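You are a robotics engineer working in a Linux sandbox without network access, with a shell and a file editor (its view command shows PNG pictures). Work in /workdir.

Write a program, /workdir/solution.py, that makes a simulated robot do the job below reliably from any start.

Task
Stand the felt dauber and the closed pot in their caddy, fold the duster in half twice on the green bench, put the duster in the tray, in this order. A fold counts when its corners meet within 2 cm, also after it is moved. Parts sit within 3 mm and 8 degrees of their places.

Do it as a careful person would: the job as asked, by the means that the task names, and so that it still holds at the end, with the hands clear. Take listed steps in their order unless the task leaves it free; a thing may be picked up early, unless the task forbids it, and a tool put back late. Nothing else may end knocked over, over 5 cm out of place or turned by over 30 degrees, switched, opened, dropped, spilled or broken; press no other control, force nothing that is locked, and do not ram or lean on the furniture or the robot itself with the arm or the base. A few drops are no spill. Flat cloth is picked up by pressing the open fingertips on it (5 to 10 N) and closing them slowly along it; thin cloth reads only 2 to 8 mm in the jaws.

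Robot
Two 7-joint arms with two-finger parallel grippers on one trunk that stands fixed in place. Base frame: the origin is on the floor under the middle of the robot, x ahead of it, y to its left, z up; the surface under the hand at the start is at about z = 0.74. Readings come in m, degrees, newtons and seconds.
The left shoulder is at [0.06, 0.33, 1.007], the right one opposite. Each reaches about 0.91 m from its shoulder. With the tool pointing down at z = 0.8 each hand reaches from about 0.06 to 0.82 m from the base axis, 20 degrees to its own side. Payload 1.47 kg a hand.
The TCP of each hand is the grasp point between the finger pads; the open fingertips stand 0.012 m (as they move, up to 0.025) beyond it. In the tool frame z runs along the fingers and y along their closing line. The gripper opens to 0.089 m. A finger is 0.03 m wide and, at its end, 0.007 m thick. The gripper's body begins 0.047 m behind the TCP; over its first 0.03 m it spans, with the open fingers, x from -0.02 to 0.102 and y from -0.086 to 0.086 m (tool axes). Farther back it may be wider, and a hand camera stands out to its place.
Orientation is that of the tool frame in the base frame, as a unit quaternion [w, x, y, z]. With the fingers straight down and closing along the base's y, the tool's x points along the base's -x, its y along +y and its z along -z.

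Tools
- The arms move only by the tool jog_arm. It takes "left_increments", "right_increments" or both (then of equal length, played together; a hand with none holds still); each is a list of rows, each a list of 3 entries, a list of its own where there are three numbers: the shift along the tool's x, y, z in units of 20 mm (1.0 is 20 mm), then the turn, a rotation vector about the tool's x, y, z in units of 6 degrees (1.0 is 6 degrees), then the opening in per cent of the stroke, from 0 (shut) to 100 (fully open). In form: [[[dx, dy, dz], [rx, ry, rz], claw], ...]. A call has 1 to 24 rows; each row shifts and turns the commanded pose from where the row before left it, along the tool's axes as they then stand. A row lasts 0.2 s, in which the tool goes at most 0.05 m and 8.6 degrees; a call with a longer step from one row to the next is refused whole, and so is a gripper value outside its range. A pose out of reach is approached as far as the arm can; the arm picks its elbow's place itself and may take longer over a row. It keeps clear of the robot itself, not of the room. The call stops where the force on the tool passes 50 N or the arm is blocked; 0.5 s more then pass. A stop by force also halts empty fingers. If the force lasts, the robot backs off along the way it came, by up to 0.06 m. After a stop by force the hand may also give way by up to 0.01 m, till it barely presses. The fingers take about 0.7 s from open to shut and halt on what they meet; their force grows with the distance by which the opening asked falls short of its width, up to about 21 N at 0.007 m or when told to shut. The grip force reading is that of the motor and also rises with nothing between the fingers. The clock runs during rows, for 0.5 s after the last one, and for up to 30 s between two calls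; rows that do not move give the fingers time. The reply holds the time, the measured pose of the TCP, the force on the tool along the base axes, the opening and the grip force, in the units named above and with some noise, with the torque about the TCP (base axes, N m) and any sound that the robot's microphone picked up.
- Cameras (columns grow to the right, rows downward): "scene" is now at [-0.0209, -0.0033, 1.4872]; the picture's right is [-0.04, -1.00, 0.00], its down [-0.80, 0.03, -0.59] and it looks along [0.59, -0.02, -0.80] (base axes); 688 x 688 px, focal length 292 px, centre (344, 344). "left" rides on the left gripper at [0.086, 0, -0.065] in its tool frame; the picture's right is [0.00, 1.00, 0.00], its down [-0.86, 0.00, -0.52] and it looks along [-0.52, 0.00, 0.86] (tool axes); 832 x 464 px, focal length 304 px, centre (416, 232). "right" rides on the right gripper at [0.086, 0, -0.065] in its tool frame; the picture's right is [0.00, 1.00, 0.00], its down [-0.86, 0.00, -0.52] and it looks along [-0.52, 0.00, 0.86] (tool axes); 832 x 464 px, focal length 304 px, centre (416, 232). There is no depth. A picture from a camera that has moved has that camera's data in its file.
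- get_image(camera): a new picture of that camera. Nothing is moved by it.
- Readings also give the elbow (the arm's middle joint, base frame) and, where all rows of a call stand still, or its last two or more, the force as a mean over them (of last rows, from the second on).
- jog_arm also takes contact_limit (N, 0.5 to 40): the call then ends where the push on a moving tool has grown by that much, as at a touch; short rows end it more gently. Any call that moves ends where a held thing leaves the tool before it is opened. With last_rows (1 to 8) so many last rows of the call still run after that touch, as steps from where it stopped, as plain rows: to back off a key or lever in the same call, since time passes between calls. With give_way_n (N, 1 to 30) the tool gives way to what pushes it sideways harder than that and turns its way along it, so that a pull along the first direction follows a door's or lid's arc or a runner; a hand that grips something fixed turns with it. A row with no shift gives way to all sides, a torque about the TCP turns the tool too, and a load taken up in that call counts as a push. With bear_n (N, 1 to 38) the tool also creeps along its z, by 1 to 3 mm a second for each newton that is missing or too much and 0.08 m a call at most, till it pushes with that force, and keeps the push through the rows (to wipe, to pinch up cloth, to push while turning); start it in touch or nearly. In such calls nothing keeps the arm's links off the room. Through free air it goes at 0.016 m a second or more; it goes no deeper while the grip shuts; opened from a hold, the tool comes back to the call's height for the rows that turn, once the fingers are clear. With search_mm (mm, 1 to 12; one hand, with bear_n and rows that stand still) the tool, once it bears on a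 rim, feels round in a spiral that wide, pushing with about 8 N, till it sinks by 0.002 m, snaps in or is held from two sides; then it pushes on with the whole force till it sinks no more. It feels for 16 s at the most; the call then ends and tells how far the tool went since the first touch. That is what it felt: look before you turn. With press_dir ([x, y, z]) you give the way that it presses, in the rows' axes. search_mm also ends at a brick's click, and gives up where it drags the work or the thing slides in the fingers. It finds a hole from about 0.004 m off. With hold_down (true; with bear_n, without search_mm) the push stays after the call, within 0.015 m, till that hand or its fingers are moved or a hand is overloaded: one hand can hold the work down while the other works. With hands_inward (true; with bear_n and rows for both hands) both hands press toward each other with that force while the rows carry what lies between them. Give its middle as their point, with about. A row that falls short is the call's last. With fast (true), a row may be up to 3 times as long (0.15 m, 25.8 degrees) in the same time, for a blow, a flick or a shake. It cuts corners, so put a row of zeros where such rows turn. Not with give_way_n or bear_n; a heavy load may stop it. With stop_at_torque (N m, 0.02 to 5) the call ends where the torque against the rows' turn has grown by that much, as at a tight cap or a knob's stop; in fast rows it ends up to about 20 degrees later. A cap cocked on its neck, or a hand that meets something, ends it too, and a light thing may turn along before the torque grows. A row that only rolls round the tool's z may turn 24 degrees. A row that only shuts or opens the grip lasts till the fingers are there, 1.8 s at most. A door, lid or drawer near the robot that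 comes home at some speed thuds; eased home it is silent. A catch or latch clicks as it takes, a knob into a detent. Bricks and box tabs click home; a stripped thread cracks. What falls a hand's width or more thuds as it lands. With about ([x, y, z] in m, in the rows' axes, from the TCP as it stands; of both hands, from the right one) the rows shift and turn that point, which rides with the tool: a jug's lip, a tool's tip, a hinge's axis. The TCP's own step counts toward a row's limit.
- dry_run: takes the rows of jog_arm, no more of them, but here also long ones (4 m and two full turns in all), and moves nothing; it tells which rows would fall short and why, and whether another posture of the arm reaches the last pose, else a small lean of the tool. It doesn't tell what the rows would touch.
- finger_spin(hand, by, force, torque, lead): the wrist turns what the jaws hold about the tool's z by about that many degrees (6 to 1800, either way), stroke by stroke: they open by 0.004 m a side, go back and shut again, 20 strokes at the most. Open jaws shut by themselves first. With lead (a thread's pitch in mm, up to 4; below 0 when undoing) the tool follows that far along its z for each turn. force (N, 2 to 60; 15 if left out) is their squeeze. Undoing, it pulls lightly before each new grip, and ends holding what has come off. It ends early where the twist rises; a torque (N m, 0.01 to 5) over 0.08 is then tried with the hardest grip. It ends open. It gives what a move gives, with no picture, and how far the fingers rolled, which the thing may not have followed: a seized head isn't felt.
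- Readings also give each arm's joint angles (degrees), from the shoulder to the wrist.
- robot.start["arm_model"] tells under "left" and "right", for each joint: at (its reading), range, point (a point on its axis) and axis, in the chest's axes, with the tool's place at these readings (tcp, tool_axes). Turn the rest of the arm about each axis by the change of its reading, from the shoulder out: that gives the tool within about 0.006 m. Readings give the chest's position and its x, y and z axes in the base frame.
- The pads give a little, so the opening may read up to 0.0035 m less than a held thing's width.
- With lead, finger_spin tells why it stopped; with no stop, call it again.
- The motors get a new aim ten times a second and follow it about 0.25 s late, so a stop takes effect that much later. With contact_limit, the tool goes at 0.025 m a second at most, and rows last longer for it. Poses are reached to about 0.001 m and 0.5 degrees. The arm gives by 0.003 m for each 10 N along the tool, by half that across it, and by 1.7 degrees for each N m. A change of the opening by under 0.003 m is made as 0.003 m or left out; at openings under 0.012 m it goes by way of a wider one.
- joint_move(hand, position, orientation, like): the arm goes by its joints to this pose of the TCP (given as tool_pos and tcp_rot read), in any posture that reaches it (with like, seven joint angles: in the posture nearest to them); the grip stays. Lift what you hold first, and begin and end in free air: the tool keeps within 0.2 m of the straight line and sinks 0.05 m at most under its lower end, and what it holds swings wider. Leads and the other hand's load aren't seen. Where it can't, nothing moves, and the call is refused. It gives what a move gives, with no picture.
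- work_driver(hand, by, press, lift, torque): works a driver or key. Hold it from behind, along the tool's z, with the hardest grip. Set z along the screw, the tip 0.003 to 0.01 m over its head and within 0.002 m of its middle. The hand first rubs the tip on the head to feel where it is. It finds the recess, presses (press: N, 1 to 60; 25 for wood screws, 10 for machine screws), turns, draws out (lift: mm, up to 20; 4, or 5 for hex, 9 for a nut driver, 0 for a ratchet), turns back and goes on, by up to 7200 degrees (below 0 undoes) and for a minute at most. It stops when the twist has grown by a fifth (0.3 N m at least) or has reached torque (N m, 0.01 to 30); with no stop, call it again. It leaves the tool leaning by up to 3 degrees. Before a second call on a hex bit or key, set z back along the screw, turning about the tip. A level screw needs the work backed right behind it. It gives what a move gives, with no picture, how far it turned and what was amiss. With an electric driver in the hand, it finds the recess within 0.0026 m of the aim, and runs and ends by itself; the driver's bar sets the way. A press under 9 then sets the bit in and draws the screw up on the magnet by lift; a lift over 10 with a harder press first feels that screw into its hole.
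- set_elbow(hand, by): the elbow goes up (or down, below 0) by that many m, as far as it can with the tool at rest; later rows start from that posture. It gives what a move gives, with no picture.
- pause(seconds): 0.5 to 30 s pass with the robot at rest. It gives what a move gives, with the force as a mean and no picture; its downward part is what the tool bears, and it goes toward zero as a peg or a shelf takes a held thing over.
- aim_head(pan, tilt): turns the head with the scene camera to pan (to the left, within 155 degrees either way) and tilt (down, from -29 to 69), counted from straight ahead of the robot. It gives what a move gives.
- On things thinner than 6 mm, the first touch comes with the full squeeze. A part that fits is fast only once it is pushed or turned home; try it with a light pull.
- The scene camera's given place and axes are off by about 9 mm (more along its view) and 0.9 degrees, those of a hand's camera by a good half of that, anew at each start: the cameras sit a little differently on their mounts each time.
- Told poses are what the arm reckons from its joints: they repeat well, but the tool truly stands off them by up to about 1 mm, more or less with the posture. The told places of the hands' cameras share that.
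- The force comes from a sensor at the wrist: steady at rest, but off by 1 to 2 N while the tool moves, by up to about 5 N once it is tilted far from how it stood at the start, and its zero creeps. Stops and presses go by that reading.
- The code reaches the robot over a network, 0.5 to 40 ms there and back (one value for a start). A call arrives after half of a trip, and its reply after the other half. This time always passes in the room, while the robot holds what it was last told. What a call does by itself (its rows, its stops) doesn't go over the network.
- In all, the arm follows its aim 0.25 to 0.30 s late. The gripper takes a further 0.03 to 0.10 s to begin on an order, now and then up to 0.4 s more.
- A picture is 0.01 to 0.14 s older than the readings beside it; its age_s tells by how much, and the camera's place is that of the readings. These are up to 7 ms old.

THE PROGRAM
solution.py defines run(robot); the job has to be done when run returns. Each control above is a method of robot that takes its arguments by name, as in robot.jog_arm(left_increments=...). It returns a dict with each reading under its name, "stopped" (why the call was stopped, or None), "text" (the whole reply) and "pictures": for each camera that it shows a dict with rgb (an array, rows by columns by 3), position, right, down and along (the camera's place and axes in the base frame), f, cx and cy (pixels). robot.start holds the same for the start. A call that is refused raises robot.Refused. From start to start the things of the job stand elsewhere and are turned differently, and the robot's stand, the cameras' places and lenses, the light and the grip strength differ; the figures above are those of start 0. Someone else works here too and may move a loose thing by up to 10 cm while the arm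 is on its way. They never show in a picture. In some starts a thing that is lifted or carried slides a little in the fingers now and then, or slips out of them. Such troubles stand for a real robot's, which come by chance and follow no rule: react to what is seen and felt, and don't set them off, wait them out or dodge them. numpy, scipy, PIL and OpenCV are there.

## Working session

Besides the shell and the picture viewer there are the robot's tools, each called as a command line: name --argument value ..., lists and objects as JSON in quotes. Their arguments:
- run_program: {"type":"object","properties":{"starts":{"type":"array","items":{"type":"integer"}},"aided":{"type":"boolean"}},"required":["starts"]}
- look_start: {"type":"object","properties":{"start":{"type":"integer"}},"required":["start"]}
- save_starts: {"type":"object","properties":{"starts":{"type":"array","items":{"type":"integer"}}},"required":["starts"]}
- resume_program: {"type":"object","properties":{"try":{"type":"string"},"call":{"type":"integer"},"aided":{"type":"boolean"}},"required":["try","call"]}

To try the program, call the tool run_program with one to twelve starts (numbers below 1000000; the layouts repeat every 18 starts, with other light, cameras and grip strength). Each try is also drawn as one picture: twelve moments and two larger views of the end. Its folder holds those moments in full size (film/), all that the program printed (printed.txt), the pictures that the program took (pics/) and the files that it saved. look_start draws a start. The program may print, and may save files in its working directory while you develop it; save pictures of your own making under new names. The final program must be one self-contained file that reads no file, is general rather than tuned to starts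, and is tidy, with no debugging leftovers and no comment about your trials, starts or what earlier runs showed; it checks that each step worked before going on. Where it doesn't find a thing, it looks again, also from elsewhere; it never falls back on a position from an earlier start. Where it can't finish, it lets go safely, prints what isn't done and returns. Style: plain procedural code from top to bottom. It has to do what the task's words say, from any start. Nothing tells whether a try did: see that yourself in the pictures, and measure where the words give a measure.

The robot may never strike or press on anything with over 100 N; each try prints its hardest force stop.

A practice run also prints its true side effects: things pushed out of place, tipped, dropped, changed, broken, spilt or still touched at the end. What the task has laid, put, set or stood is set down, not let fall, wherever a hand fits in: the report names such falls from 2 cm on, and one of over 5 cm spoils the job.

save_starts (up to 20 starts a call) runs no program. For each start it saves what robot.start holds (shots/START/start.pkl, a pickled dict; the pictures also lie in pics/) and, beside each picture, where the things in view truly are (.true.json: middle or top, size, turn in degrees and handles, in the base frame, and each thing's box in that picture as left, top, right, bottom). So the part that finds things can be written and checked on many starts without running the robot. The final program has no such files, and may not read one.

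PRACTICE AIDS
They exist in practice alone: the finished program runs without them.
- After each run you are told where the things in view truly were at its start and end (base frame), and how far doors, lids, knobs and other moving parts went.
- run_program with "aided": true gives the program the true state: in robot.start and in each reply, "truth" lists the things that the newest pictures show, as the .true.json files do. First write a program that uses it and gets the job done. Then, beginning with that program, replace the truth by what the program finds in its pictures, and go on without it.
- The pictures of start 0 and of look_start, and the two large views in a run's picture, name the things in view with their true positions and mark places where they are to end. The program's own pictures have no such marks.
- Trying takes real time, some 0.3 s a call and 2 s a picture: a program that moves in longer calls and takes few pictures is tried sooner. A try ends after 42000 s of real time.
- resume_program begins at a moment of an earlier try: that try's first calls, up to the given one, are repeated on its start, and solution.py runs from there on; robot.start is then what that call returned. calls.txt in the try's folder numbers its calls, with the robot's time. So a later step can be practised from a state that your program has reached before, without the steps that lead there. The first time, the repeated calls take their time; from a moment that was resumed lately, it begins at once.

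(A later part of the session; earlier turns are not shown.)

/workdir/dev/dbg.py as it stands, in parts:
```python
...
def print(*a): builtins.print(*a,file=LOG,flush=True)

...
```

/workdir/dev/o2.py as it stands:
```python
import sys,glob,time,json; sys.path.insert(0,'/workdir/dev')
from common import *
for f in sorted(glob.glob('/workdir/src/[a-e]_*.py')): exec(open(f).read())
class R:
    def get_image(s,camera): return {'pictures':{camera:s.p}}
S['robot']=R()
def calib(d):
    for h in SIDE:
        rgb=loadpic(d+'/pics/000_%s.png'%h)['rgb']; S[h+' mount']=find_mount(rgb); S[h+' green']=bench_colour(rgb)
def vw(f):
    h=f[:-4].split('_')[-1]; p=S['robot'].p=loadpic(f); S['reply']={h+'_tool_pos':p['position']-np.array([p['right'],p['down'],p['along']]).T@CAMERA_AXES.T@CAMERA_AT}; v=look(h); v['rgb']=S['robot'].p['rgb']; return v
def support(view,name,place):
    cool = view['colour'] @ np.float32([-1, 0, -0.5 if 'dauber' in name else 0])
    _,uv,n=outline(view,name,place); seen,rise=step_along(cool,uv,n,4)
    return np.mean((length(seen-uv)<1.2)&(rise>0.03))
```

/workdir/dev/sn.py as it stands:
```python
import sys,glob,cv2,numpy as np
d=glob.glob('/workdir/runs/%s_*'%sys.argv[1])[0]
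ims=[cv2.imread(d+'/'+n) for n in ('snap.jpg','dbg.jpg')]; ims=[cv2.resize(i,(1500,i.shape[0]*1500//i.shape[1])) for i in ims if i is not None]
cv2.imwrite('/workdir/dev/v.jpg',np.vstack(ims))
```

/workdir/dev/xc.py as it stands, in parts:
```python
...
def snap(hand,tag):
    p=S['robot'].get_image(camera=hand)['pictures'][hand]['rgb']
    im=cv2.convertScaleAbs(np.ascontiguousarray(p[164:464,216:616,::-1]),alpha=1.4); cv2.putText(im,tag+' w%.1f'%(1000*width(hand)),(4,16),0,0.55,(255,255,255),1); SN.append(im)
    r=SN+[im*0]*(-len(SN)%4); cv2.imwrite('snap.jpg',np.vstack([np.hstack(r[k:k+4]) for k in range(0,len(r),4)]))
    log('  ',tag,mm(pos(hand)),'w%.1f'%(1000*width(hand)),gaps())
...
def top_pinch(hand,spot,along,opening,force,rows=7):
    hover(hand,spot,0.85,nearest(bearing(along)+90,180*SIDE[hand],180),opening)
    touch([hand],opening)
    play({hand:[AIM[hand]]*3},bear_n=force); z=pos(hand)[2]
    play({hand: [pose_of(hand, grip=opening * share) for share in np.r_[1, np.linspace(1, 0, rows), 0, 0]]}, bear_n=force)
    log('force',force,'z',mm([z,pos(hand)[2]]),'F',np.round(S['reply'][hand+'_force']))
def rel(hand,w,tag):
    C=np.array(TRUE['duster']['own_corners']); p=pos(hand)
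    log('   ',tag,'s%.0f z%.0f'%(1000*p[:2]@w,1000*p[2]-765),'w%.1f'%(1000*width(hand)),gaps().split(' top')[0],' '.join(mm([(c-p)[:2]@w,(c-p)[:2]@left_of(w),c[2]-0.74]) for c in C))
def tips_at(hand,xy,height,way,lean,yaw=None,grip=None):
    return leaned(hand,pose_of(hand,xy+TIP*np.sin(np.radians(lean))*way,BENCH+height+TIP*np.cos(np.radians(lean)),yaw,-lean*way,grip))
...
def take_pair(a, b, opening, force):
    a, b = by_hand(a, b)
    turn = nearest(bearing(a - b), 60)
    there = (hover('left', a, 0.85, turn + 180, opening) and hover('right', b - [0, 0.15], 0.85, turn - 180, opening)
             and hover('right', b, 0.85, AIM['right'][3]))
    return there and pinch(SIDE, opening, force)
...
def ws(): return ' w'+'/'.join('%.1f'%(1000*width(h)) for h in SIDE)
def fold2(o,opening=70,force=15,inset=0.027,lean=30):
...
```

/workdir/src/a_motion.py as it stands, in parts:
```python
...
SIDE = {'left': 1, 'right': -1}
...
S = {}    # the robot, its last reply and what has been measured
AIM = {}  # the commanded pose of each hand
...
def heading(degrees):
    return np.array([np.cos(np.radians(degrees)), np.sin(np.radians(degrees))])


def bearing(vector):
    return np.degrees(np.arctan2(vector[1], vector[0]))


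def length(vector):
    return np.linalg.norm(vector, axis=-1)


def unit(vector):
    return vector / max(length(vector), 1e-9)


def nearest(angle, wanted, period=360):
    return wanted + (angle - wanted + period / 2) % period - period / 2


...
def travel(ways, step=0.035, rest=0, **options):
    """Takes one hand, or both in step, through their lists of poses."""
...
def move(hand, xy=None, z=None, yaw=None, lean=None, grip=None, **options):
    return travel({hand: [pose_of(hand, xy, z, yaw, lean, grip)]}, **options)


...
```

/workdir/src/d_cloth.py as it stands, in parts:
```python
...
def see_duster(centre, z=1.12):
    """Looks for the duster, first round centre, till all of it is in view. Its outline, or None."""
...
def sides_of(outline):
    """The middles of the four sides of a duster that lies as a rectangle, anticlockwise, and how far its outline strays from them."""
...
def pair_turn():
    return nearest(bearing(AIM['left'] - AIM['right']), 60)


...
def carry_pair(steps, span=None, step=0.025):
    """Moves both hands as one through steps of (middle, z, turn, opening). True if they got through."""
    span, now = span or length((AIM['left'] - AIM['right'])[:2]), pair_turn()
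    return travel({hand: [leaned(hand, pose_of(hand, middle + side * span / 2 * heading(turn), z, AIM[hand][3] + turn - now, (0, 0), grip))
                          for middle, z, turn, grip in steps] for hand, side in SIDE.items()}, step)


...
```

resume_program --try "037_start22" --call 210 --aided true

```text
start 22: the program ran to its end; ended at 486 s after 50 calls; force stops 0; side effects: none; picture: runs/046_start22/film.png
truly, at the start (base frame, m): caddy middle [0.517, -0.281, 0.748], turned -90.0 degrees; turned pot middle [0.507, -0.072, 0.759], turned 168.0 degrees; turned lid middle [0.422, -0.22, 0.756], turned -19.0 degrees; felt dauber middle [0.38, -0.343, 0.767], turned 67.0 degrees; duster middle [0.518, 0.072, 0.76], its own corners [[0.546, 0.123, 0.741], [0.608, 0.043, 0.754], [0.413, 0.011, 0.741], [0.496, 0.153, 0.742]], 26% lying open; green bench top [0.69, -0.37, 0.74], turned 180.0 degrees; tray top [0.699, -0.223, 0.745], turned -75.0 degrees; maple pillar middle [0.462, -0.423, 0.822], turned -90.0 degrees; maple pillar middle [0.462, -0.471, 0.822], turned -90.0 degrees; maple pillar middle [0.462, -0.519, 0.822], turned -90.0 degrees; red candle middle [0.408, -0.423, 0.78], turned -90.0 degrees; red candle middle [0.408, -0.471, 0.78], turned -90.0 degrees; maple pillar middle [0.462, -0.567, 0.822], turned -90.0 degrees; red candle middle [0.408, -0.519, 0.78], turned -90.0 degrees; pillar rack middle [0.435, -0.495, 0.752], turned -90.0 degrees; vane wheel middle [0.628, -0.48, 0.763], turned -90.0 degrees
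truly, at the end (base frame, m): caddy middle [0.519, -0.281, 0.748], turned -90.0 degrees; turned pot middle [0.519, -0.253, 0.763], turned 168.0 degrees; turned lid middle [0.519, -0.253, 0.79], turned -19.0 degrees; felt dauber middle [0.519, -0.324, 0.771], turned 67.0 degrees; duster middle [0.686, -0.2, 0.761], its own corners [[0.706, -0.1, 0.76], [0.711, -0.096, 0.774], [0.64, -0.159, 0.762], [0.599, -0.148, 0.765]], 27% lying open; green bench top [0.69, -0.37, 0.74], turned 180.0 degrees; tray top [0.699, -0.223, 0.745], turned -75.0 degrees; tray middle [0.699, -0.223, 0.755], turned -75.0 degrees; postal carton back bottom flap middle [0.441, 0.6, 0.751], turned to 0.0 degrees (shut 90.0, open 0.0); postal carton back wall middle [0.53, 0.6, 0.751], turned to 178.0 degrees (shut 90.0, open 0.0); maple pillar middle [0.462, -0.423, 0.822], turned -90.0 degrees; vane wheel middle [0.628, -0.48, 0.763], turned -90.0 degrees; red tape gun middle [0.554, 0.4, 0.769], turned 0.0 degrees; postal carton back top flap middle [0.619, 0.6, 0.751], turned to 0.0 degrees (shut 90.0, open 0.0); postal carton front bottom flap middle [0.441, 0.75, 0.742], turned to 0.0 degrees (shut 90.0, open 0.0); postal carton left bottom flap middle [0.445, 0.78, 0.748], turned to 0.0 degrees (shut 90.0, open 0.0)
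truly, parts that move: postal carton back bottom flap turns from 90 (shut) to 0 (open) degrees: 0 at the start, 0 to 0 on the way, 0 at the end; postal carton right bottom flap turns from 90 (shut) to 0 (open) degrees: -0 at the start, -0 to -0 on the way, -0 at the end; postal carton back wall turns from 90 (shut) to 0 (open) degrees: 178 at the start, 178 to 178 on the way, 178 at the end; postal carton back top flap turns from 90 (shut) to 0 (open) degrees: 0 at the start, 0 to 0 on the way, 0 at the end; postal carton front bottom flap turns from 90 (shut) to 0 (open) degrees: 0 at the start, 0 to 0 on the way, 0 at the end; postal carton left bottom flap turns from 90 (shut) to 0 (open) degrees: 0 at the start, 0 to 0 on the way, 0 at the end; postal carton left wall turns from 90 (shut) to 0 (open) degrees: 2 at the start, 2 to 2 on the way, 2 at the end; postal carton left top flap turns from 90 (shut) to 0 (open) degrees: 0 at the start, 0 to 0 on the way, 0 at the end
```

```bash
cd /workdir/dev; cat ../runs/046*/log.txt | cut -c1-170; python3 sn.py 046
```

```text
t415 T A0.52 158x318 s4 gap 8,14 top 13 (523 -75 1)(528 -66 11)(527 241 9)(526 240 1)
t424   SHORT [' arm can: row 5 (row 5: the arm would meet the other arm; short by 0.01 m and 0.0 degrees)'] {'right': [0.4, 0.09, 0.85, -180.19, 0.0, 0.0, 70.0]}
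t425   SHORT ['arm can: row 1 (row 1: the arm would meet the other arm; short by 0.012 m and 3.0 degrees)'] {'right': [0.4, 0.09, 0.85, -180.19, 0.0, 0.0, 70.0]}
t426    pinched w62.5/61.9 (514 106 843) w62.5 gap 8,14 top 13 (523 -75 1)(528 -66 11)(527 241 9)(526 240 1)
t426   SHORT ['arm can: row 8 (row 8: the arm would meet the other arm; short by 0.013 m and 4.0 degrees)'] {'left': [0.67, 0.14, 0.93, 256.48, 0.0, 0.0, 0.0], 'right': [
t430  lift_pair False (572 130 925) w0.0 | (490 52 931) w0.0
t430     hung w0.0/0.0 s-572 z160 w0.0 gap 8,14 (48 205 1) (43 196 11) (44 -111 9) (46 -110 1)
t430    hung (572 130 925) w0.0 gap 8,14 top 13 (523 -75 1)(528 -66 11)(527 241 9)(526 240 1)
t430   SHORT ['arm can: row 2 (row 2: the arm would meet the other arm; short by 0.015 m and 4.0 degrees)'] {'left': [0.44, 0.14, 0.78, 253.88, 30.0, -0.0, 0.0], 'right':
t431     laid w0.0/0.0 s-587 z155 w0.0 gap 8,14 (64 207 1) (59 198 11) (60 -109 9) (61 -108 1)
t431    laid (587 132 920) w0.0 gap 8,14 top 13 (523 -75 1)(528 -66 11)(527 241 9)(526 240 1)
t436     off s-348 z93 w22.3 gap 8,14 (-175 216 1) (-180 207 11) (-178 -100 9) (-178 -99 1)
t436    off (348 141 858) w22.3 gap 8,14 top 13 (523 -75 1)(528 -66 11)(526 241 9)(526 240 1)
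t436   SHORT ['arm can: row 3 (row 3: the arm would meet the other arm; short by 0.033 m and 0.0 degrees)'] {'right': [0.35, 0.02, 1.06, -117.21, 8.0, 0.32, 25.0]}
t437   SHORT ['arm can: row 1 (row 1: the arm would meet the other arm; short by 0.033 m and 0.0 degrees)'] {'right': [0.35, 0.02, 1.06, -115.49, 7.97, -2.3, 25.0]}
t445 T A0.51 159x308 s4 gap 8,14 top 13 (523 -75 1)(528 -66 11)(526 241 9)(526 240 1)
t448 T A0.52 158x318 s4 gap 8,14 top 13 (523 -75 1)(528 -66 11)(526 241 9)(526 240 1)
t465    pinched (426 86 766) w2.0 gap 7,13 top 26 (523 -76 1)(529 -67 9)(527 242 8)(526 241 1)
t467    up (434 86 796) w2.0 gap 7,13 top 47 (523 -76 1)(529 -67 9)(527 242 8)(526 241 1)
t470    hung (464 86 946) w2.0 gap 15,23 top 197 (434 36 1)(447 17 5)(466 140 5)(458 152 3)
t478    laid (712 -282 774) w2.0 gap 15,43 top 47 (707 -101 21)(711 -97 35)(640 -161 24)(599 -149 27)
t479    open (712 -282 774) w22.0 gap 15,43 top 47 (706 -100 20)(711 -96 34)(640 -159 22)(599 -148 25)
t480    off (712 -281 816) w22.0 gap 15,43 top 47 (706 -100 20)(711 -96 34)(640 -159 22)(599 -148 25)
t480     tray s453 z51 w22.0 gap 15,43 (-177 40 20) (-180 46 34) (-137 -38 22) (-158 -75 25)
t486 T A0.29 161x165 s93 
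```

View /workdir/dev/v.jpg

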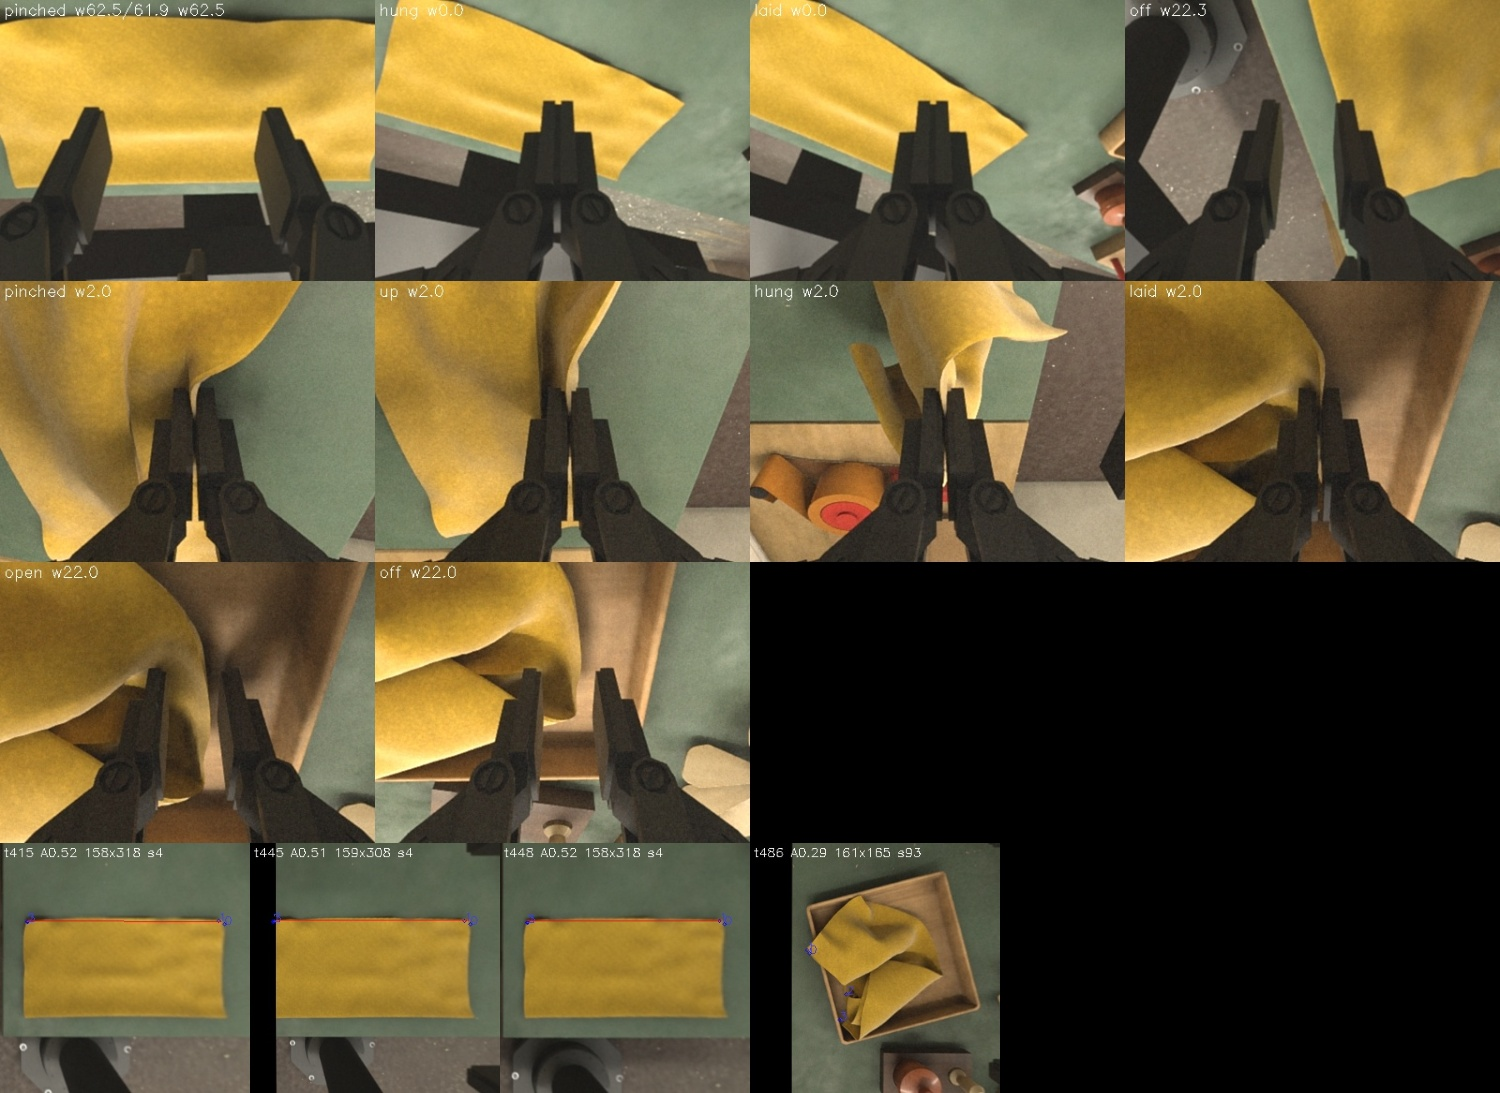

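```bash
cd /workdir/dev; cat xc.py > x9.py; cat >> x9.py <<'EOF'
def experiment():
    o,v=fold2(see_duster(S['patch']),inset=0.018)
EOF
python3 resume.py 037_start22 6 x9.py
```

```text
['210 413.1 s get_image\n']
```

resume_program --try "037_start22" --call 210 --aided true

```text
start 22: the program ran to its end; ended at 476 s after 26 calls; force stops 0; side effects: none; picture: runs/047_start22/film.png
truly, at the start (base frame, m): caddy middle [0.517, -0.281, 0.748], turned -90.0 degrees; turned pot middle [0.507, -0.072, 0.759], turned 168.0 degrees; turned lid middle [0.422, -0.22, 0.756], turned -19.0 degrees; felt dauber middle [0.38, -0.343, 0.767], turned 67.0 degrees; duster middle [0.518, 0.072, 0.76], its own corners [[0.546, 0.123, 0.741], [0.608, 0.043, 0.754], [0.413, 0.011, 0.741], [0.496, 0.153, 0.742]], 26% lying open; green bench top [0.69, -0.37, 0.74], turned 180.0 degrees; tray top [0.699, -0.223, 0.745], turned -75.0 degrees; maple pillar middle [0.462, -0.423, 0.822], turned -90.0 degrees; maple pillar middle [0.462, -0.471, 0.822], turned -90.0 degrees; maple pillar middle [0.462, -0.519, 0.822], turned -90.0 degrees; red candle middle [0.408, -0.423, 0.78], turned -90.0 degrees; red candle middle [0.408, -0.471, 0.78], turned -90.0 degrees; maple pillar middle [0.462, -0.567, 0.822], turned -90.0 degrees; red candle middle [0.408, -0.519, 0.78], turned -90.0 degrees; pillar rack middle [0.435, -0.495, 0.752], turned -90.0 degrees; vane wheel middle [0.628, -0.48, 0.763], turned -90.0 degrees
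truly, at the end (base frame, m): caddy middle [0.519, -0.281, 0.748], turned -90.0 degrees; turned pot middle [0.519, -0.253, 0.763], turned 168.0 degrees; turned lid middle [0.519, -0.253, 0.79], turned -19.0 degrees; felt dauber middle [0.519, -0.324, 0.771], turned 67.0 degrees; duster middle [0.451, 0.077, 0.747], its own corners [[0.56, 0.093, 0.741], [0.537, 0.081, 0.749], [0.486, 0.193, 0.741], [0.496, 0.178, 0.743]], 29% lying open; green bench top [0.69, -0.37, 0.74], turned 180.0 degrees; tray top [0.699, -0.223, 0.745], turned -75.0 degrees; maple pillar middle [0.462, -0.567, 0.822], turned -90.0 degrees; maple pillar middle [0.462, -0.519, 0.822], turned -90.0 degrees; maple pillar middle [0.462, -0.471, 0.822], turned -90.0 degrees; maple pillar middle [0.462, -0.423, 0.822], turned -90.0 degrees; red candle middle [0.408, -0.567, 0.78], turned -90.0 degrees; red candle middle [0.408, -0.519, 0.78], turned -90.0 degrees; turned tree middle [0.408, -0.646, 0.783], turned -90.0 degrees; red candle middle [0.408, -0.471, 0.78], turned -90.0 degrees; turned tree middle [0.408, -0.693, 0.783], turned -90.0 degrees
truly, parts that move: postal carton right bottom flap turns from 90 (shut) to 0 (open) degrees: -0 at the start, -0 to -0 on the way, -0 at the end
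```

```bash
cd /workdir/dev; cat ../runs/047*/log.txt | cut -c1-170; python3 sn.py 047
```

```text
t415 T A0.52 158x318 s4 gap 8,14 top 13 (523 -75 1)(528 -66 11)(527 241 9)(526 240 1)
t453   pinch [('(526 101 767)', np.float64(15.0), 3.2), ('(401 71 767)', np.float64(14.0), 7.2)]
t453    pinched w3.2/7.2 (526 101 767) w3.2 gap 17,17 top 22 (506 -67 1)(510 -53 10)(547 198 18)(548 201 1)
t458     hung w2.9/3.2 s-664 z156 w2.9 gap 37,55 (-10 54 1) (-48 71 37) (26 -22 59) (-10 -19 53)
t458    hung (664 151 921) w2.9 gap 37,55 top 173 (674 97 1)(713 81 37)(638 173 59)(674 170 53)
t464     laid w2.9/3.2 s-391 z4 w2.9 gap 18,30 (-176 48 1) (-151 64 6) (-96 -42 1) (-105 -27 3)
t464    laid (391 152 769) w2.9 gap 18,30 top 37 (567 104 1)(542 88 6)(487 194 1)(496 179 3)
t467     off s-354 z81 w22.0 gap 18,27 (-206 62 1) (-183 74 9) (-132 -38 1) (-142 -23 3)
t467    off (354 155 846) w22.0 gap 18,27 top 38 (560 93 1)(537 81 9)(486 193 1)(496 178 3)
t476 T A0.30 155x173 s90 
```

View /workdir/dev/v.jpg

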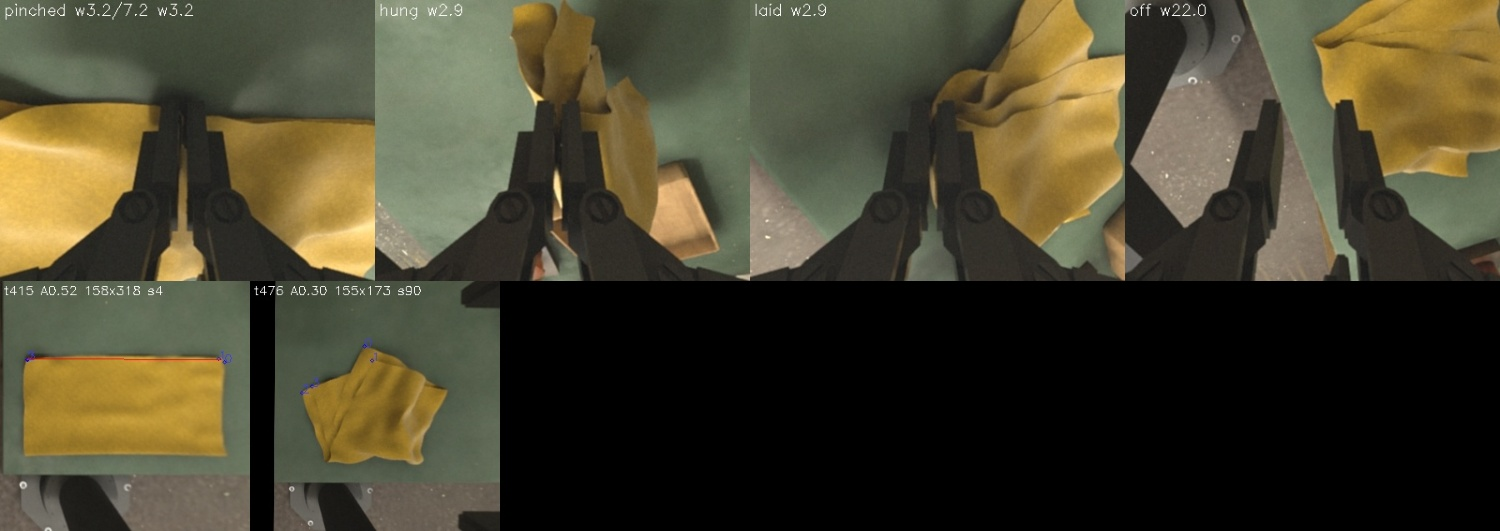

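```bash
cd /workdir; tail -28 runs/047_start22/calls.txt | cut -c1-150; python3 -c "
import cv2,glob,numpy as np
f=sorted(glob.glob('runs/047_start22/film/*')); print(f)
"
```

```text
209 413.0 s jog_arm
210 413.1 s get_image
211 414.1 s pause
212 415.1 s jog_arm
213 415.1 s get_image
214 417.1 s joint_move
215 419.2 s jog_arm
216 422.0 s joint_move
217 423.7 s jog_arm
218 425.5 s jog_arm
219 426.4 s jog_arm
220 427.5 s jog_arm
221 428.7 s jog_arm
222 429.9 s jog_arm
223 452.9 s jog_arm
224 452.9 s get_image
225 458.1 s jog_arm
226 458.1 s get_image
227 464.2 s jog_arm
228 464.2 s get_image
229 467.2 s jog_arm
230 467.3 s get_image
231 469.0 s jog_arm
232 471.6 s joint_move
233 473.3 s jog_arm
234 474.7 s jog_arm
235 476.2 s jog_arm
236 476.3 s get_image
['runs/047_start22/film/00_413s.png', 'runs/047_start22/film/01_413s.png', 'runs/047_start22/film/02_413s.png', 'runs/047_start22/film/03_453s.png', 'runs/047_start22/film/04_453s.png', 'runs/047_start22/film/05_453s.png', 'runs/047_start22/film/06_453s.png', 'runs/047_start22/film/07_453s.png', 'runs/047_start22/film/08_453s.png', 'runs/047_start22/film/09_476s.png', 'runs/047_start22/film/10_476s.png', 'runs/047_start22/film/11_476s.png']
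```

View /workdir/runs/047_start22/film.png

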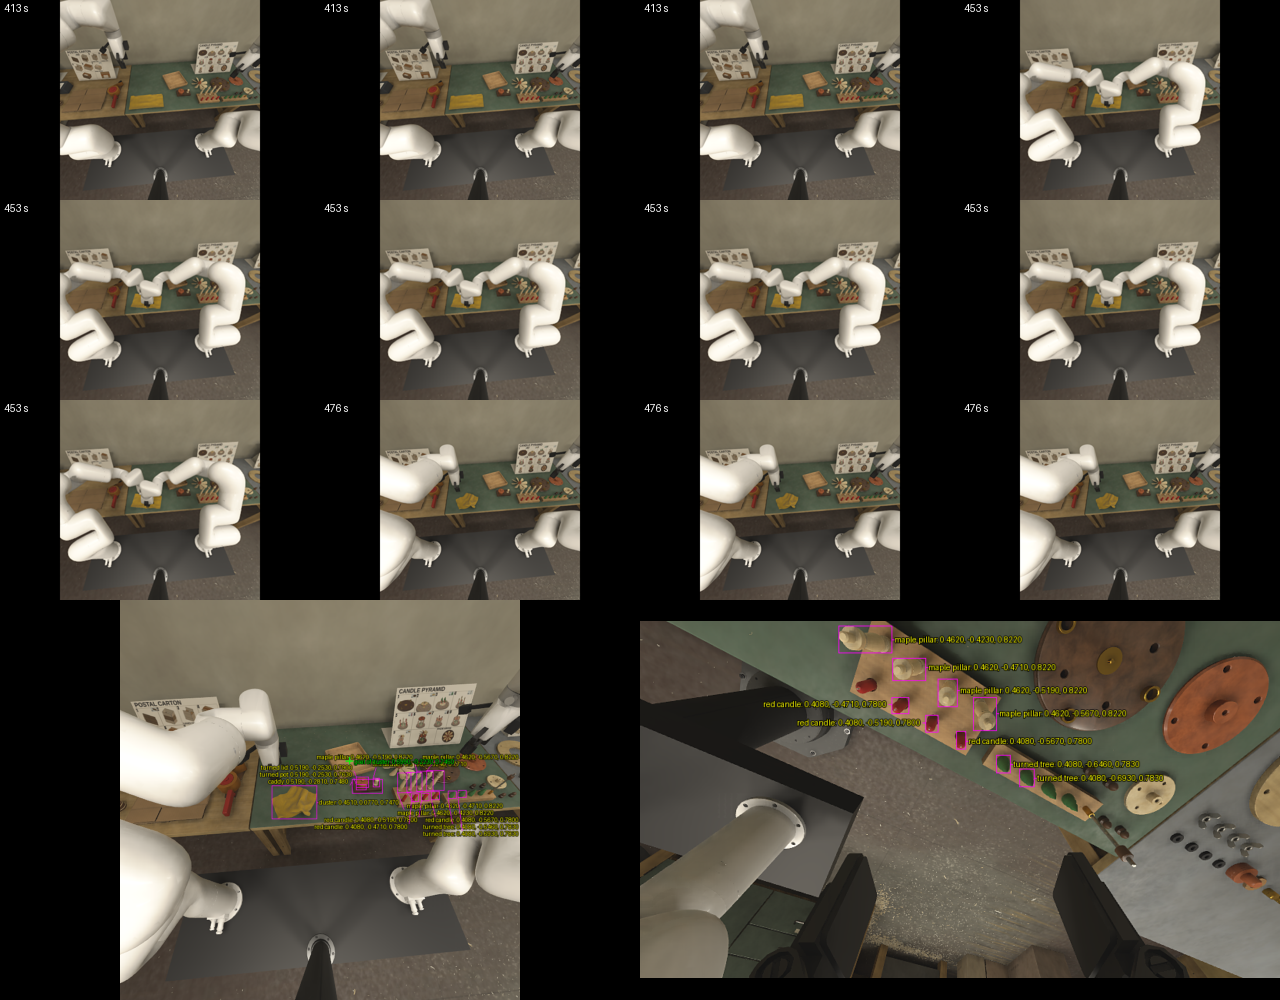

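```bash
cd /workdir/dev; cat xc.py > x8.py; cat >> x8.py <<'EOF'
def experiment():
    hand='left'; o=see_duster(S['patch'])
    m=sides_of(o)[0]; k=np.argmax(length(m[:2]-m[2:])); a,b=sorted(m[k::2],key=lambda p:p[1]); w=unit(a-b); c=(a+b)/2
    top_pinch(hand,c,w,92,15); rel(hand,w,'pinched'); snap(hand,'pinched')
    slope=((-0.24,0.135,0),(-0.2,0.122,5),(-0.16,0.102,10),(-0.12,0.078,15),(-0.08,0.048,22),(-0.04,0.02,30),(0,0.011,30))
    for name,v,end,lean,yaw in (('y',w,c+0.07*w,0,None),('-y',-w,c-0.07*w,1,None),('x',heading(180),S['patch']-[0.12,0],1,270)):
        move(hand,z=0.925,lean=(0,0),step=0.015,rest=1); rel(hand,v,'up'); move(hand,end-0.26*v,yaw=yaw,step=0.015,rest=2); rel(hand,v,name); snap(hand,name)
        travel({hand:[tips_at(hand,end+s*v,h,v,l*lean) for s,h,l in slope]},0.02); rel(hand,v,'laid'); snap(hand,'laid')
        if name!='x': move(hand,end-0.05*v,0.9,lean=(0,0),step=0.02)
    move(hand,grip=25,rest=1)
    travel({hand:[tips_at(hand,end+s*v,h,v,l) for s,h,l in ((0.04,0.025,30),(0.05,0.09,10))]},0.02); rel(hand,v,'off'); snap(hand,'off')
    o=see_duster(end-0.06*v,0.97)
EOF
python3 resume.py 037_start22 6 x8.py
```

```text
['210 413.1 s get_image\n']
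```

resume_program --try "037_start22" --call 210 --aided true

```text
start 22: the program ran to its end; ended at 494 s after 34 calls; force stops 0; side effects: none; picture: runs/048_start22/film.png
truly, at the start (base frame, m): caddy middle [0.517, -0.281, 0.748], turned -90.0 degrees; turned pot middle [0.507, -0.072, 0.759], turned 168.0 degrees; turned lid middle [0.422, -0.22, 0.756], turned -19.0 degrees; felt dauber middle [0.38, -0.343, 0.767], turned 67.0 degrees; duster middle [0.518, 0.072, 0.76], its own corners [[0.546, 0.123, 0.741], [0.608, 0.043, 0.754], [0.413, 0.011, 0.741], [0.496, 0.153, 0.742]], 26% lying open; green bench top [0.69, -0.37, 0.74], turned 180.0 degrees; tray top [0.699, -0.223, 0.745], turned -75.0 degrees; maple pillar middle [0.462, -0.423, 0.822], turned -90.0 degrees; maple pillar middle [0.462, -0.471, 0.822], turned -90.0 degrees; maple pillar middle [0.462, -0.519, 0.822], turned -90.0 degrees; red candle middle [0.408, -0.423, 0.78], turned -90.0 degrees; red candle middle [0.408, -0.471, 0.78], turned -90.0 degrees; maple pillar middle [0.462, -0.567, 0.822], turned -90.0 degrees; red candle middle [0.408, -0.519, 0.78], turned -90.0 degrees; pillar rack middle [0.435, -0.495, 0.752], turned -90.0 degrees; vane wheel middle [0.628, -0.48, 0.763], turned -90.0 degrees
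truly, at the end (base frame, m): caddy middle [0.519, -0.281, 0.748], turned -90.0 degrees; turned pot middle [0.519, -0.253, 0.763], turned 168.0 degrees; turned lid middle [0.519, -0.253, 0.79], turned -19.0 degrees; felt dauber middle [0.519, -0.324, 0.771], turned 67.0 degrees; duster middle [0.463, 0.09, 0.746], its own corners [[0.538, 0.162, 0.741], [0.515, 0.169, 0.765], [0.496, 0.123, 0.741], [0.53, 0.168, 0.743]], 25% lying open; green bench top [0.69, -0.37, 0.74], turned 180.0 degrees; tray top [0.699, -0.223, 0.745], turned -75.0 degrees; maple pillar middle [0.462, -0.567, 0.822], turned -90.0 degrees; maple pillar middle [0.462, -0.519, 0.822], turned -90.0 degrees; maple pillar middle [0.462, -0.471, 0.822], turned -90.0 degrees; maple pillar middle [0.462, -0.423, 0.822], turned -90.0 degrees; red candle middle [0.408, -0.567, 0.78], turned -90.0 degrees; red candle middle [0.408, -0.519, 0.78], turned -90.0 degrees; turned tree middle [0.408, -0.646, 0.783], turned -90.0 degrees; red candle middle [0.408, -0.471, 0.78], turned -90.0 degrees; turned tree middle [0.408, -0.693, 0.783], turned -90.0 degrees
truly, parts that move: postal carton right bottom flap turns from 90 (shut) to 0 (open) degrees: -0 at the start, -0 to -0 on the way, -0 at the end
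```

```bash
cd /workdir/dev; grep -v "top " ../runs/048*/log.txt | cut -c1-170; python3 sn.py 048
```

```text
t452 force 15 z (755 728) F [-0. -0. 14.]
t452     pinched s-86 z-37 w74.0 gap 11,17 (126 66 1) (110 70 6) (-115 74 12) (-117 74 1)
t452   STOP jog_arm stopped in row 5 (left hand): the held thing left the tool; the commanded pose is now the measured one
t453     up s-89 z11 w9.2 gap 9,18 (131 69 1) (114 75 5) (-117 79 9) (-119 76 1)
t457     y s-279 z11 w2.9 gap 16,20 (125 76 1) (106 81 6) (-88 68 16) (-87 60 2)
t463     laid s-19 z11 w2.9 gap 33 (-128 64 1) (-98 77 1) (-110 80 13) (-125 70 1)
t466     up s68 z160 w2.9 gap 63 (-1 -70 21) (-3 -71 43) (46 -37 47) (14 -65 26)
t470     -y s-102 z159 w2.9 gap 64 (-7 -70 21) (-8 -72 43) (44 -40 46) (10 -66 25)
t474     laid s170 z9 w2.9 gap 61 (-140 -77 2) (-119 -80 23) (-99 -33 1) (-136 -76 3)
t478     up s-454 z160 w2.9 gap 56 (-67 -6 20) (-68 -4 42) (-25 -32 47) (-66 -18 26)
t482     x s-668 z160 w2.9 gap 58 (-4 -67 19) (-2 -70 42) (31 -30 46) (11 -69 27)
t488     laid s-397 z9 w2.9 gap 57 (-141 -74 1) (-118 -81 25) (-99 -35 1) (-133 -80 3)
t491     off s-354 z89 w22.0 gap 57 (-184 -74 1) (-161 -81 25) (-142 -35 1) (-176 -80 3)
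```

View /workdir/dev/v.jpg

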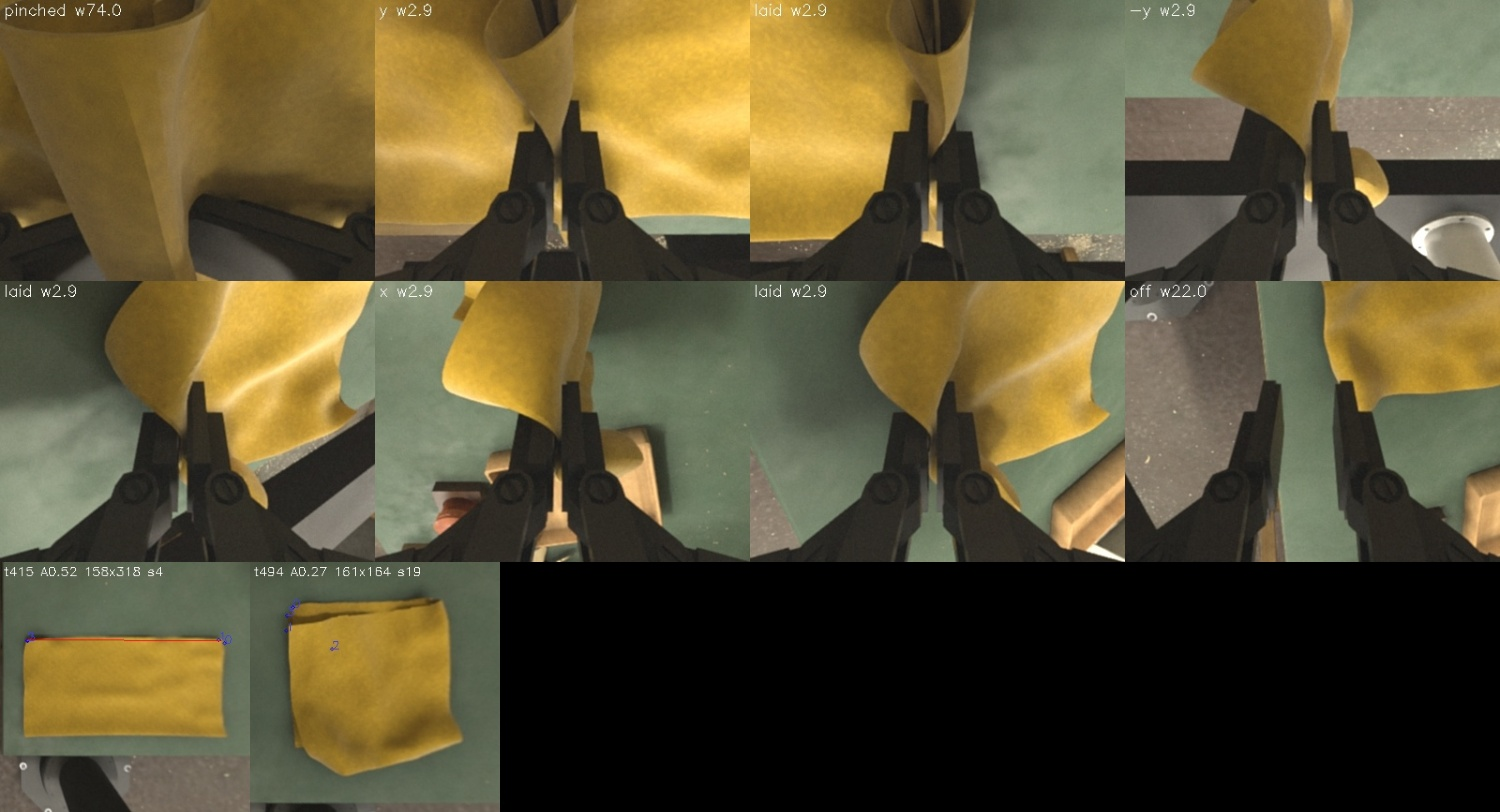

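```bash
cd /workdir/dev; cat >> xc.py <<'EOF'
def lift_pair(first, spot, z, goal=90):
    middle, turn = (AIM['left'] + AIM['right'])[:2] / 2, pair_turn()
    steps = [(middle + t * (spot - middle), first + (z - first) * min(1.5 * t, 1), turn + t * (goal - turn), 0) for t in np.linspace(0, 1, 7)]
    return carry_pair(steps + steps[-1:] * 3) and all(map(has_cloth, SIDE))
def lay_pair(end,v,span,steps,grip=0):
    now=pair_turn(); turn=nearest(bearing(v)+90,now,180)
    return travel({h:[tips_at(h,end+s*v+sd*span/2*heading(turn),z,v,l,AIM[h][3]+turn-now,grip) for s,z,l in steps] for h,sd in SIDE.items()},0.02)
SLOPE=((-0.24,0.14,0),(-0.2,0.128,5),(-0.16,0.108,10),(-0.12,0.083,15),(-0.08,0.052,22),(-0.04,0.022,30),(0,0.012,30))
def hang2(a,b,inset,opening,force,v,end,lean,run=0.24):
    u=unit(b-a)
    take_pair(a+inset*u,b-inset*u,opening,force); snap('left','pinched'+ws())
    span=length((AIM['left']-AIM['right'])[:2])
    lift_pair(0.93,end-(run+0.01)*v,0.93,nearest(bearing(v)+90,60,180)); rel('left',v,'hung'+ws()); snap('left','hung')
    lay_pair(end,v,span,[(s*run/0.24,z,l*lean/30) for s,z,l in SLOPE]); rel('left',v,'laid'+ws())
    for _ in range(2):
        if lay_pair(end,v,span,[(0,0.012,lean)]*3+[(0.035,0.02,lean),(0.045,0.09,lean/3)],22): break
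    rel('left',v,'off'); snap('left','off')
def fold1y(o):
    m=sides_of(o)[0]; a,b=m[np.argmax(abs(m[:2,0]-m[2:,0]))::2]
    hang2(a,b,0.018,50,9,heading(90),S['patch']+[0,0.08],0,0.21)
    return see_duster(S['patch'])
def fold2x(o,opening=55,force=15,lean=30):
    m=sides_of(o)[0]; k=np.argmin(length(m[:2]-m[2:])); a,b=m[k::2]; v=heading(180); end=S['patch']+0.11*v
    hang2(a,b,0.019,opening,force,v,end,lean)
    return see_duster(end-0.06*v,0.97)
EOF
cat xc.py > x9.py; cat >> x9.py <<'EOF'
def experiment():
    fold2x(fold1y(see_duster(S['patch'])))
EOF
python3 resume.py 037_start22 5 x9.py
```

```text
['191 369.6 s get_image\n']
```

resume_program --try "037_start22" --call 191 --aided true

```text
start 22: the program ran to its end; ended at 475 s after 48 calls; force stops 0; side effects: none; picture: runs/049_start22/film.png
truly, at the start (base frame, m): caddy middle [0.517, -0.281, 0.748], turned -90.0 degrees; turned pot middle [0.507, -0.072, 0.759], turned 168.0 degrees; turned lid middle [0.422, -0.22, 0.756], turned -19.0 degrees; felt dauber middle [0.38, -0.343, 0.767], turned 67.0 degrees; duster middle [0.518, 0.072, 0.76], its own corners [[0.546, 0.123, 0.741], [0.608, 0.043, 0.754], [0.413, 0.011, 0.741], [0.496, 0.153, 0.742]], 26% lying open; green bench top [0.69, -0.37, 0.74], turned 180.0 degrees; tray top [0.699, -0.223, 0.745], turned -75.0 degrees; maple pillar middle [0.462, -0.423, 0.822], turned -90.0 degrees; maple pillar middle [0.462, -0.471, 0.822], turned -90.0 degrees; maple pillar middle [0.462, -0.519, 0.822], turned -90.0 degrees; red candle middle [0.408, -0.423, 0.78], turned -90.0 degrees; red candle middle [0.408, -0.471, 0.78], turned -90.0 degrees; maple pillar middle [0.462, -0.567, 0.822], turned -90.0 degrees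; red candle middle [0.408, -0.519, 0.78], turned -90.0 degrees; pillar rack middle [0.435, -0.495, 0.752], turned -90.0 degrees; vane wheel middle [0.628, -0.48, 0.763], turned -90.0 degrees
truly, at the end (base frame, m): caddy middle [0.519, -0.281, 0.748], turned -90.0 degrees; turned pot middle [0.519, -0.253, 0.763], turned 168.0 degrees; turned lid middle [0.519, -0.253, 0.79], turned -19.0 degrees; felt dauber middle [0.519, -0.324, 0.771], turned 67.0 degrees; duster middle [0.49, 0.112, 0.746], its own corners [[0.59, 0.098, 0.741], [0.545, 0.011, 0.741], [0.54, 0.026, 0.746], [0.575, 0.091, 0.754]], 31% lying open; green bench top [0.69, -0.37, 0.74], turned 180.0 degrees; tray top [0.699, -0.223, 0.745], turned -75.0 degrees; maple pillar middle [0.462, -0.567, 0.822], turned -90.0 degrees; maple pillar middle [0.462, -0.519, 0.822], turned -90.0 degrees; maple pillar middle [0.462, -0.471, 0.822], turned -90.0 degrees; maple pillar middle [0.462, -0.423, 0.822], turned -90.0 degrees; red candle middle [0.408, -0.567, 0.78], turned -90.0 degrees; red candle middle [0.408, -0.519, 0.78], turned -90.0 degrees; turned tree middle [0.408, -0.646, 0.783], turned -90.0 degrees; red candle middle [0.408, -0.471, 0.78], turned -90.0 degrees; turned tree middle [0.408, -0.693, 0.783], turned -90.0 degrees
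truly, parts that move: postal carton back bottom flap turns from 90 (shut) to 0 (open) degrees: 0 at the start, 0 to 0 on the way, 0 at the end; postal carton right bottom flap turns from 90 (shut) to 0 (open) degrees: -0 at the start, -0 to -0 on the way, -0 at the end; postal carton back wall turns from 90 (shut) to 0 (open) degrees: 178 at the start, 178 to 178 on the way, 178 at the end; postal carton right wall turns from 90 (shut) to 0 (open) degrees: 2 at the start, 2 to 2 on the way, 2 at the end; postal carton back top flap turns from 90 (shut) to 0 (open) degrees: 0 at the start, 0 to 0 on the way, 0 at the end; postal carton front bottom flap turns from 90 (shut) to 0 (open) degrees: 0 at the start, 0 to 0 on the way, 0 at the end; postal carton left bottom flap turns from 90 (shut) to 0 (open) degrees: 0 at the start, 0 to 0 on the way, 0 at the end; postal carton left wall turns from 90 (shut) to 0 (open) degrees: 2 at the start, 2 to 2 on the way, 2 at the end
```

```bash
cd /workdir/dev; grep -v "^t[0-9]*    [a-z].*top " ../runs/049*/log.txt | cut -c1-170; python3 sn.py 049
```

```text
t372 T A1.01 311x314 s13 
t395   pinch [('(666 93 766)', np.float64(8.0), 2.0), ('(387 101 766)', np.float64(10.0), 2.0)]
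t400     hung w2.0/2.0 s-52 z158 w2.0 gap 17,18 (6 299 22) (-9 292 21) (-27 -14 26) (-10 -14 21)
t404     laid w2.0/2.0 s169 z5 w2.0 gap 7,15 (-135 300 1) (-141 291 11) (-137 -16 8) (-136 -15 1)
t407     off s213 z84 w19.3 gap 7,14 (-179 301 1) (-185 292 10) (-181 -15 8) (-180 -14 1)
t421 T A0.52 156x318 s6 gap 7,14 top 15 (365 34 1)(374 28 10)(681 32 8)(680 33 1)
t453   pinch [('(536 174 768)', np.float64(15.0), 2.0), ('(539 22 766)', np.float64(14.0), 8.8)]
t457     hung w2.0/1.6 s-668 z161 w2.0 gap 17,65 (65 57 1) (-3 133 18) (-18 128 25) (0 56 1)
t463     laid w2.0/1.6 s-403 z9 w2.0 gap 98 (-187 67 1) (-142 154 1) (-137 139 5) (-170 74 14)
t466     off s-368 z88 w19.3 gap 98 (-222 64 1) (-177 151 1) (-172 136 6) (-207 71 14)
t466   SHORT ['arm can: row 3 (row 3: the arm would meet the other arm; short by 0.023 m and 0.0 degrees)'] {'right': [0.37, 0.01, 1.06, -91.71, 10.0, -0.0, 22.0]}
t467   SHORT [' arm can: row 1 (row 1: the arm would meet the other arm; short by 0.03 m and 0.0 degrees)'] {'right': [0.37, 0.01, 1.06, -90.73, 10.89, 1.07, 22.0]}
t475 T A0.31 169x182 s79 
```

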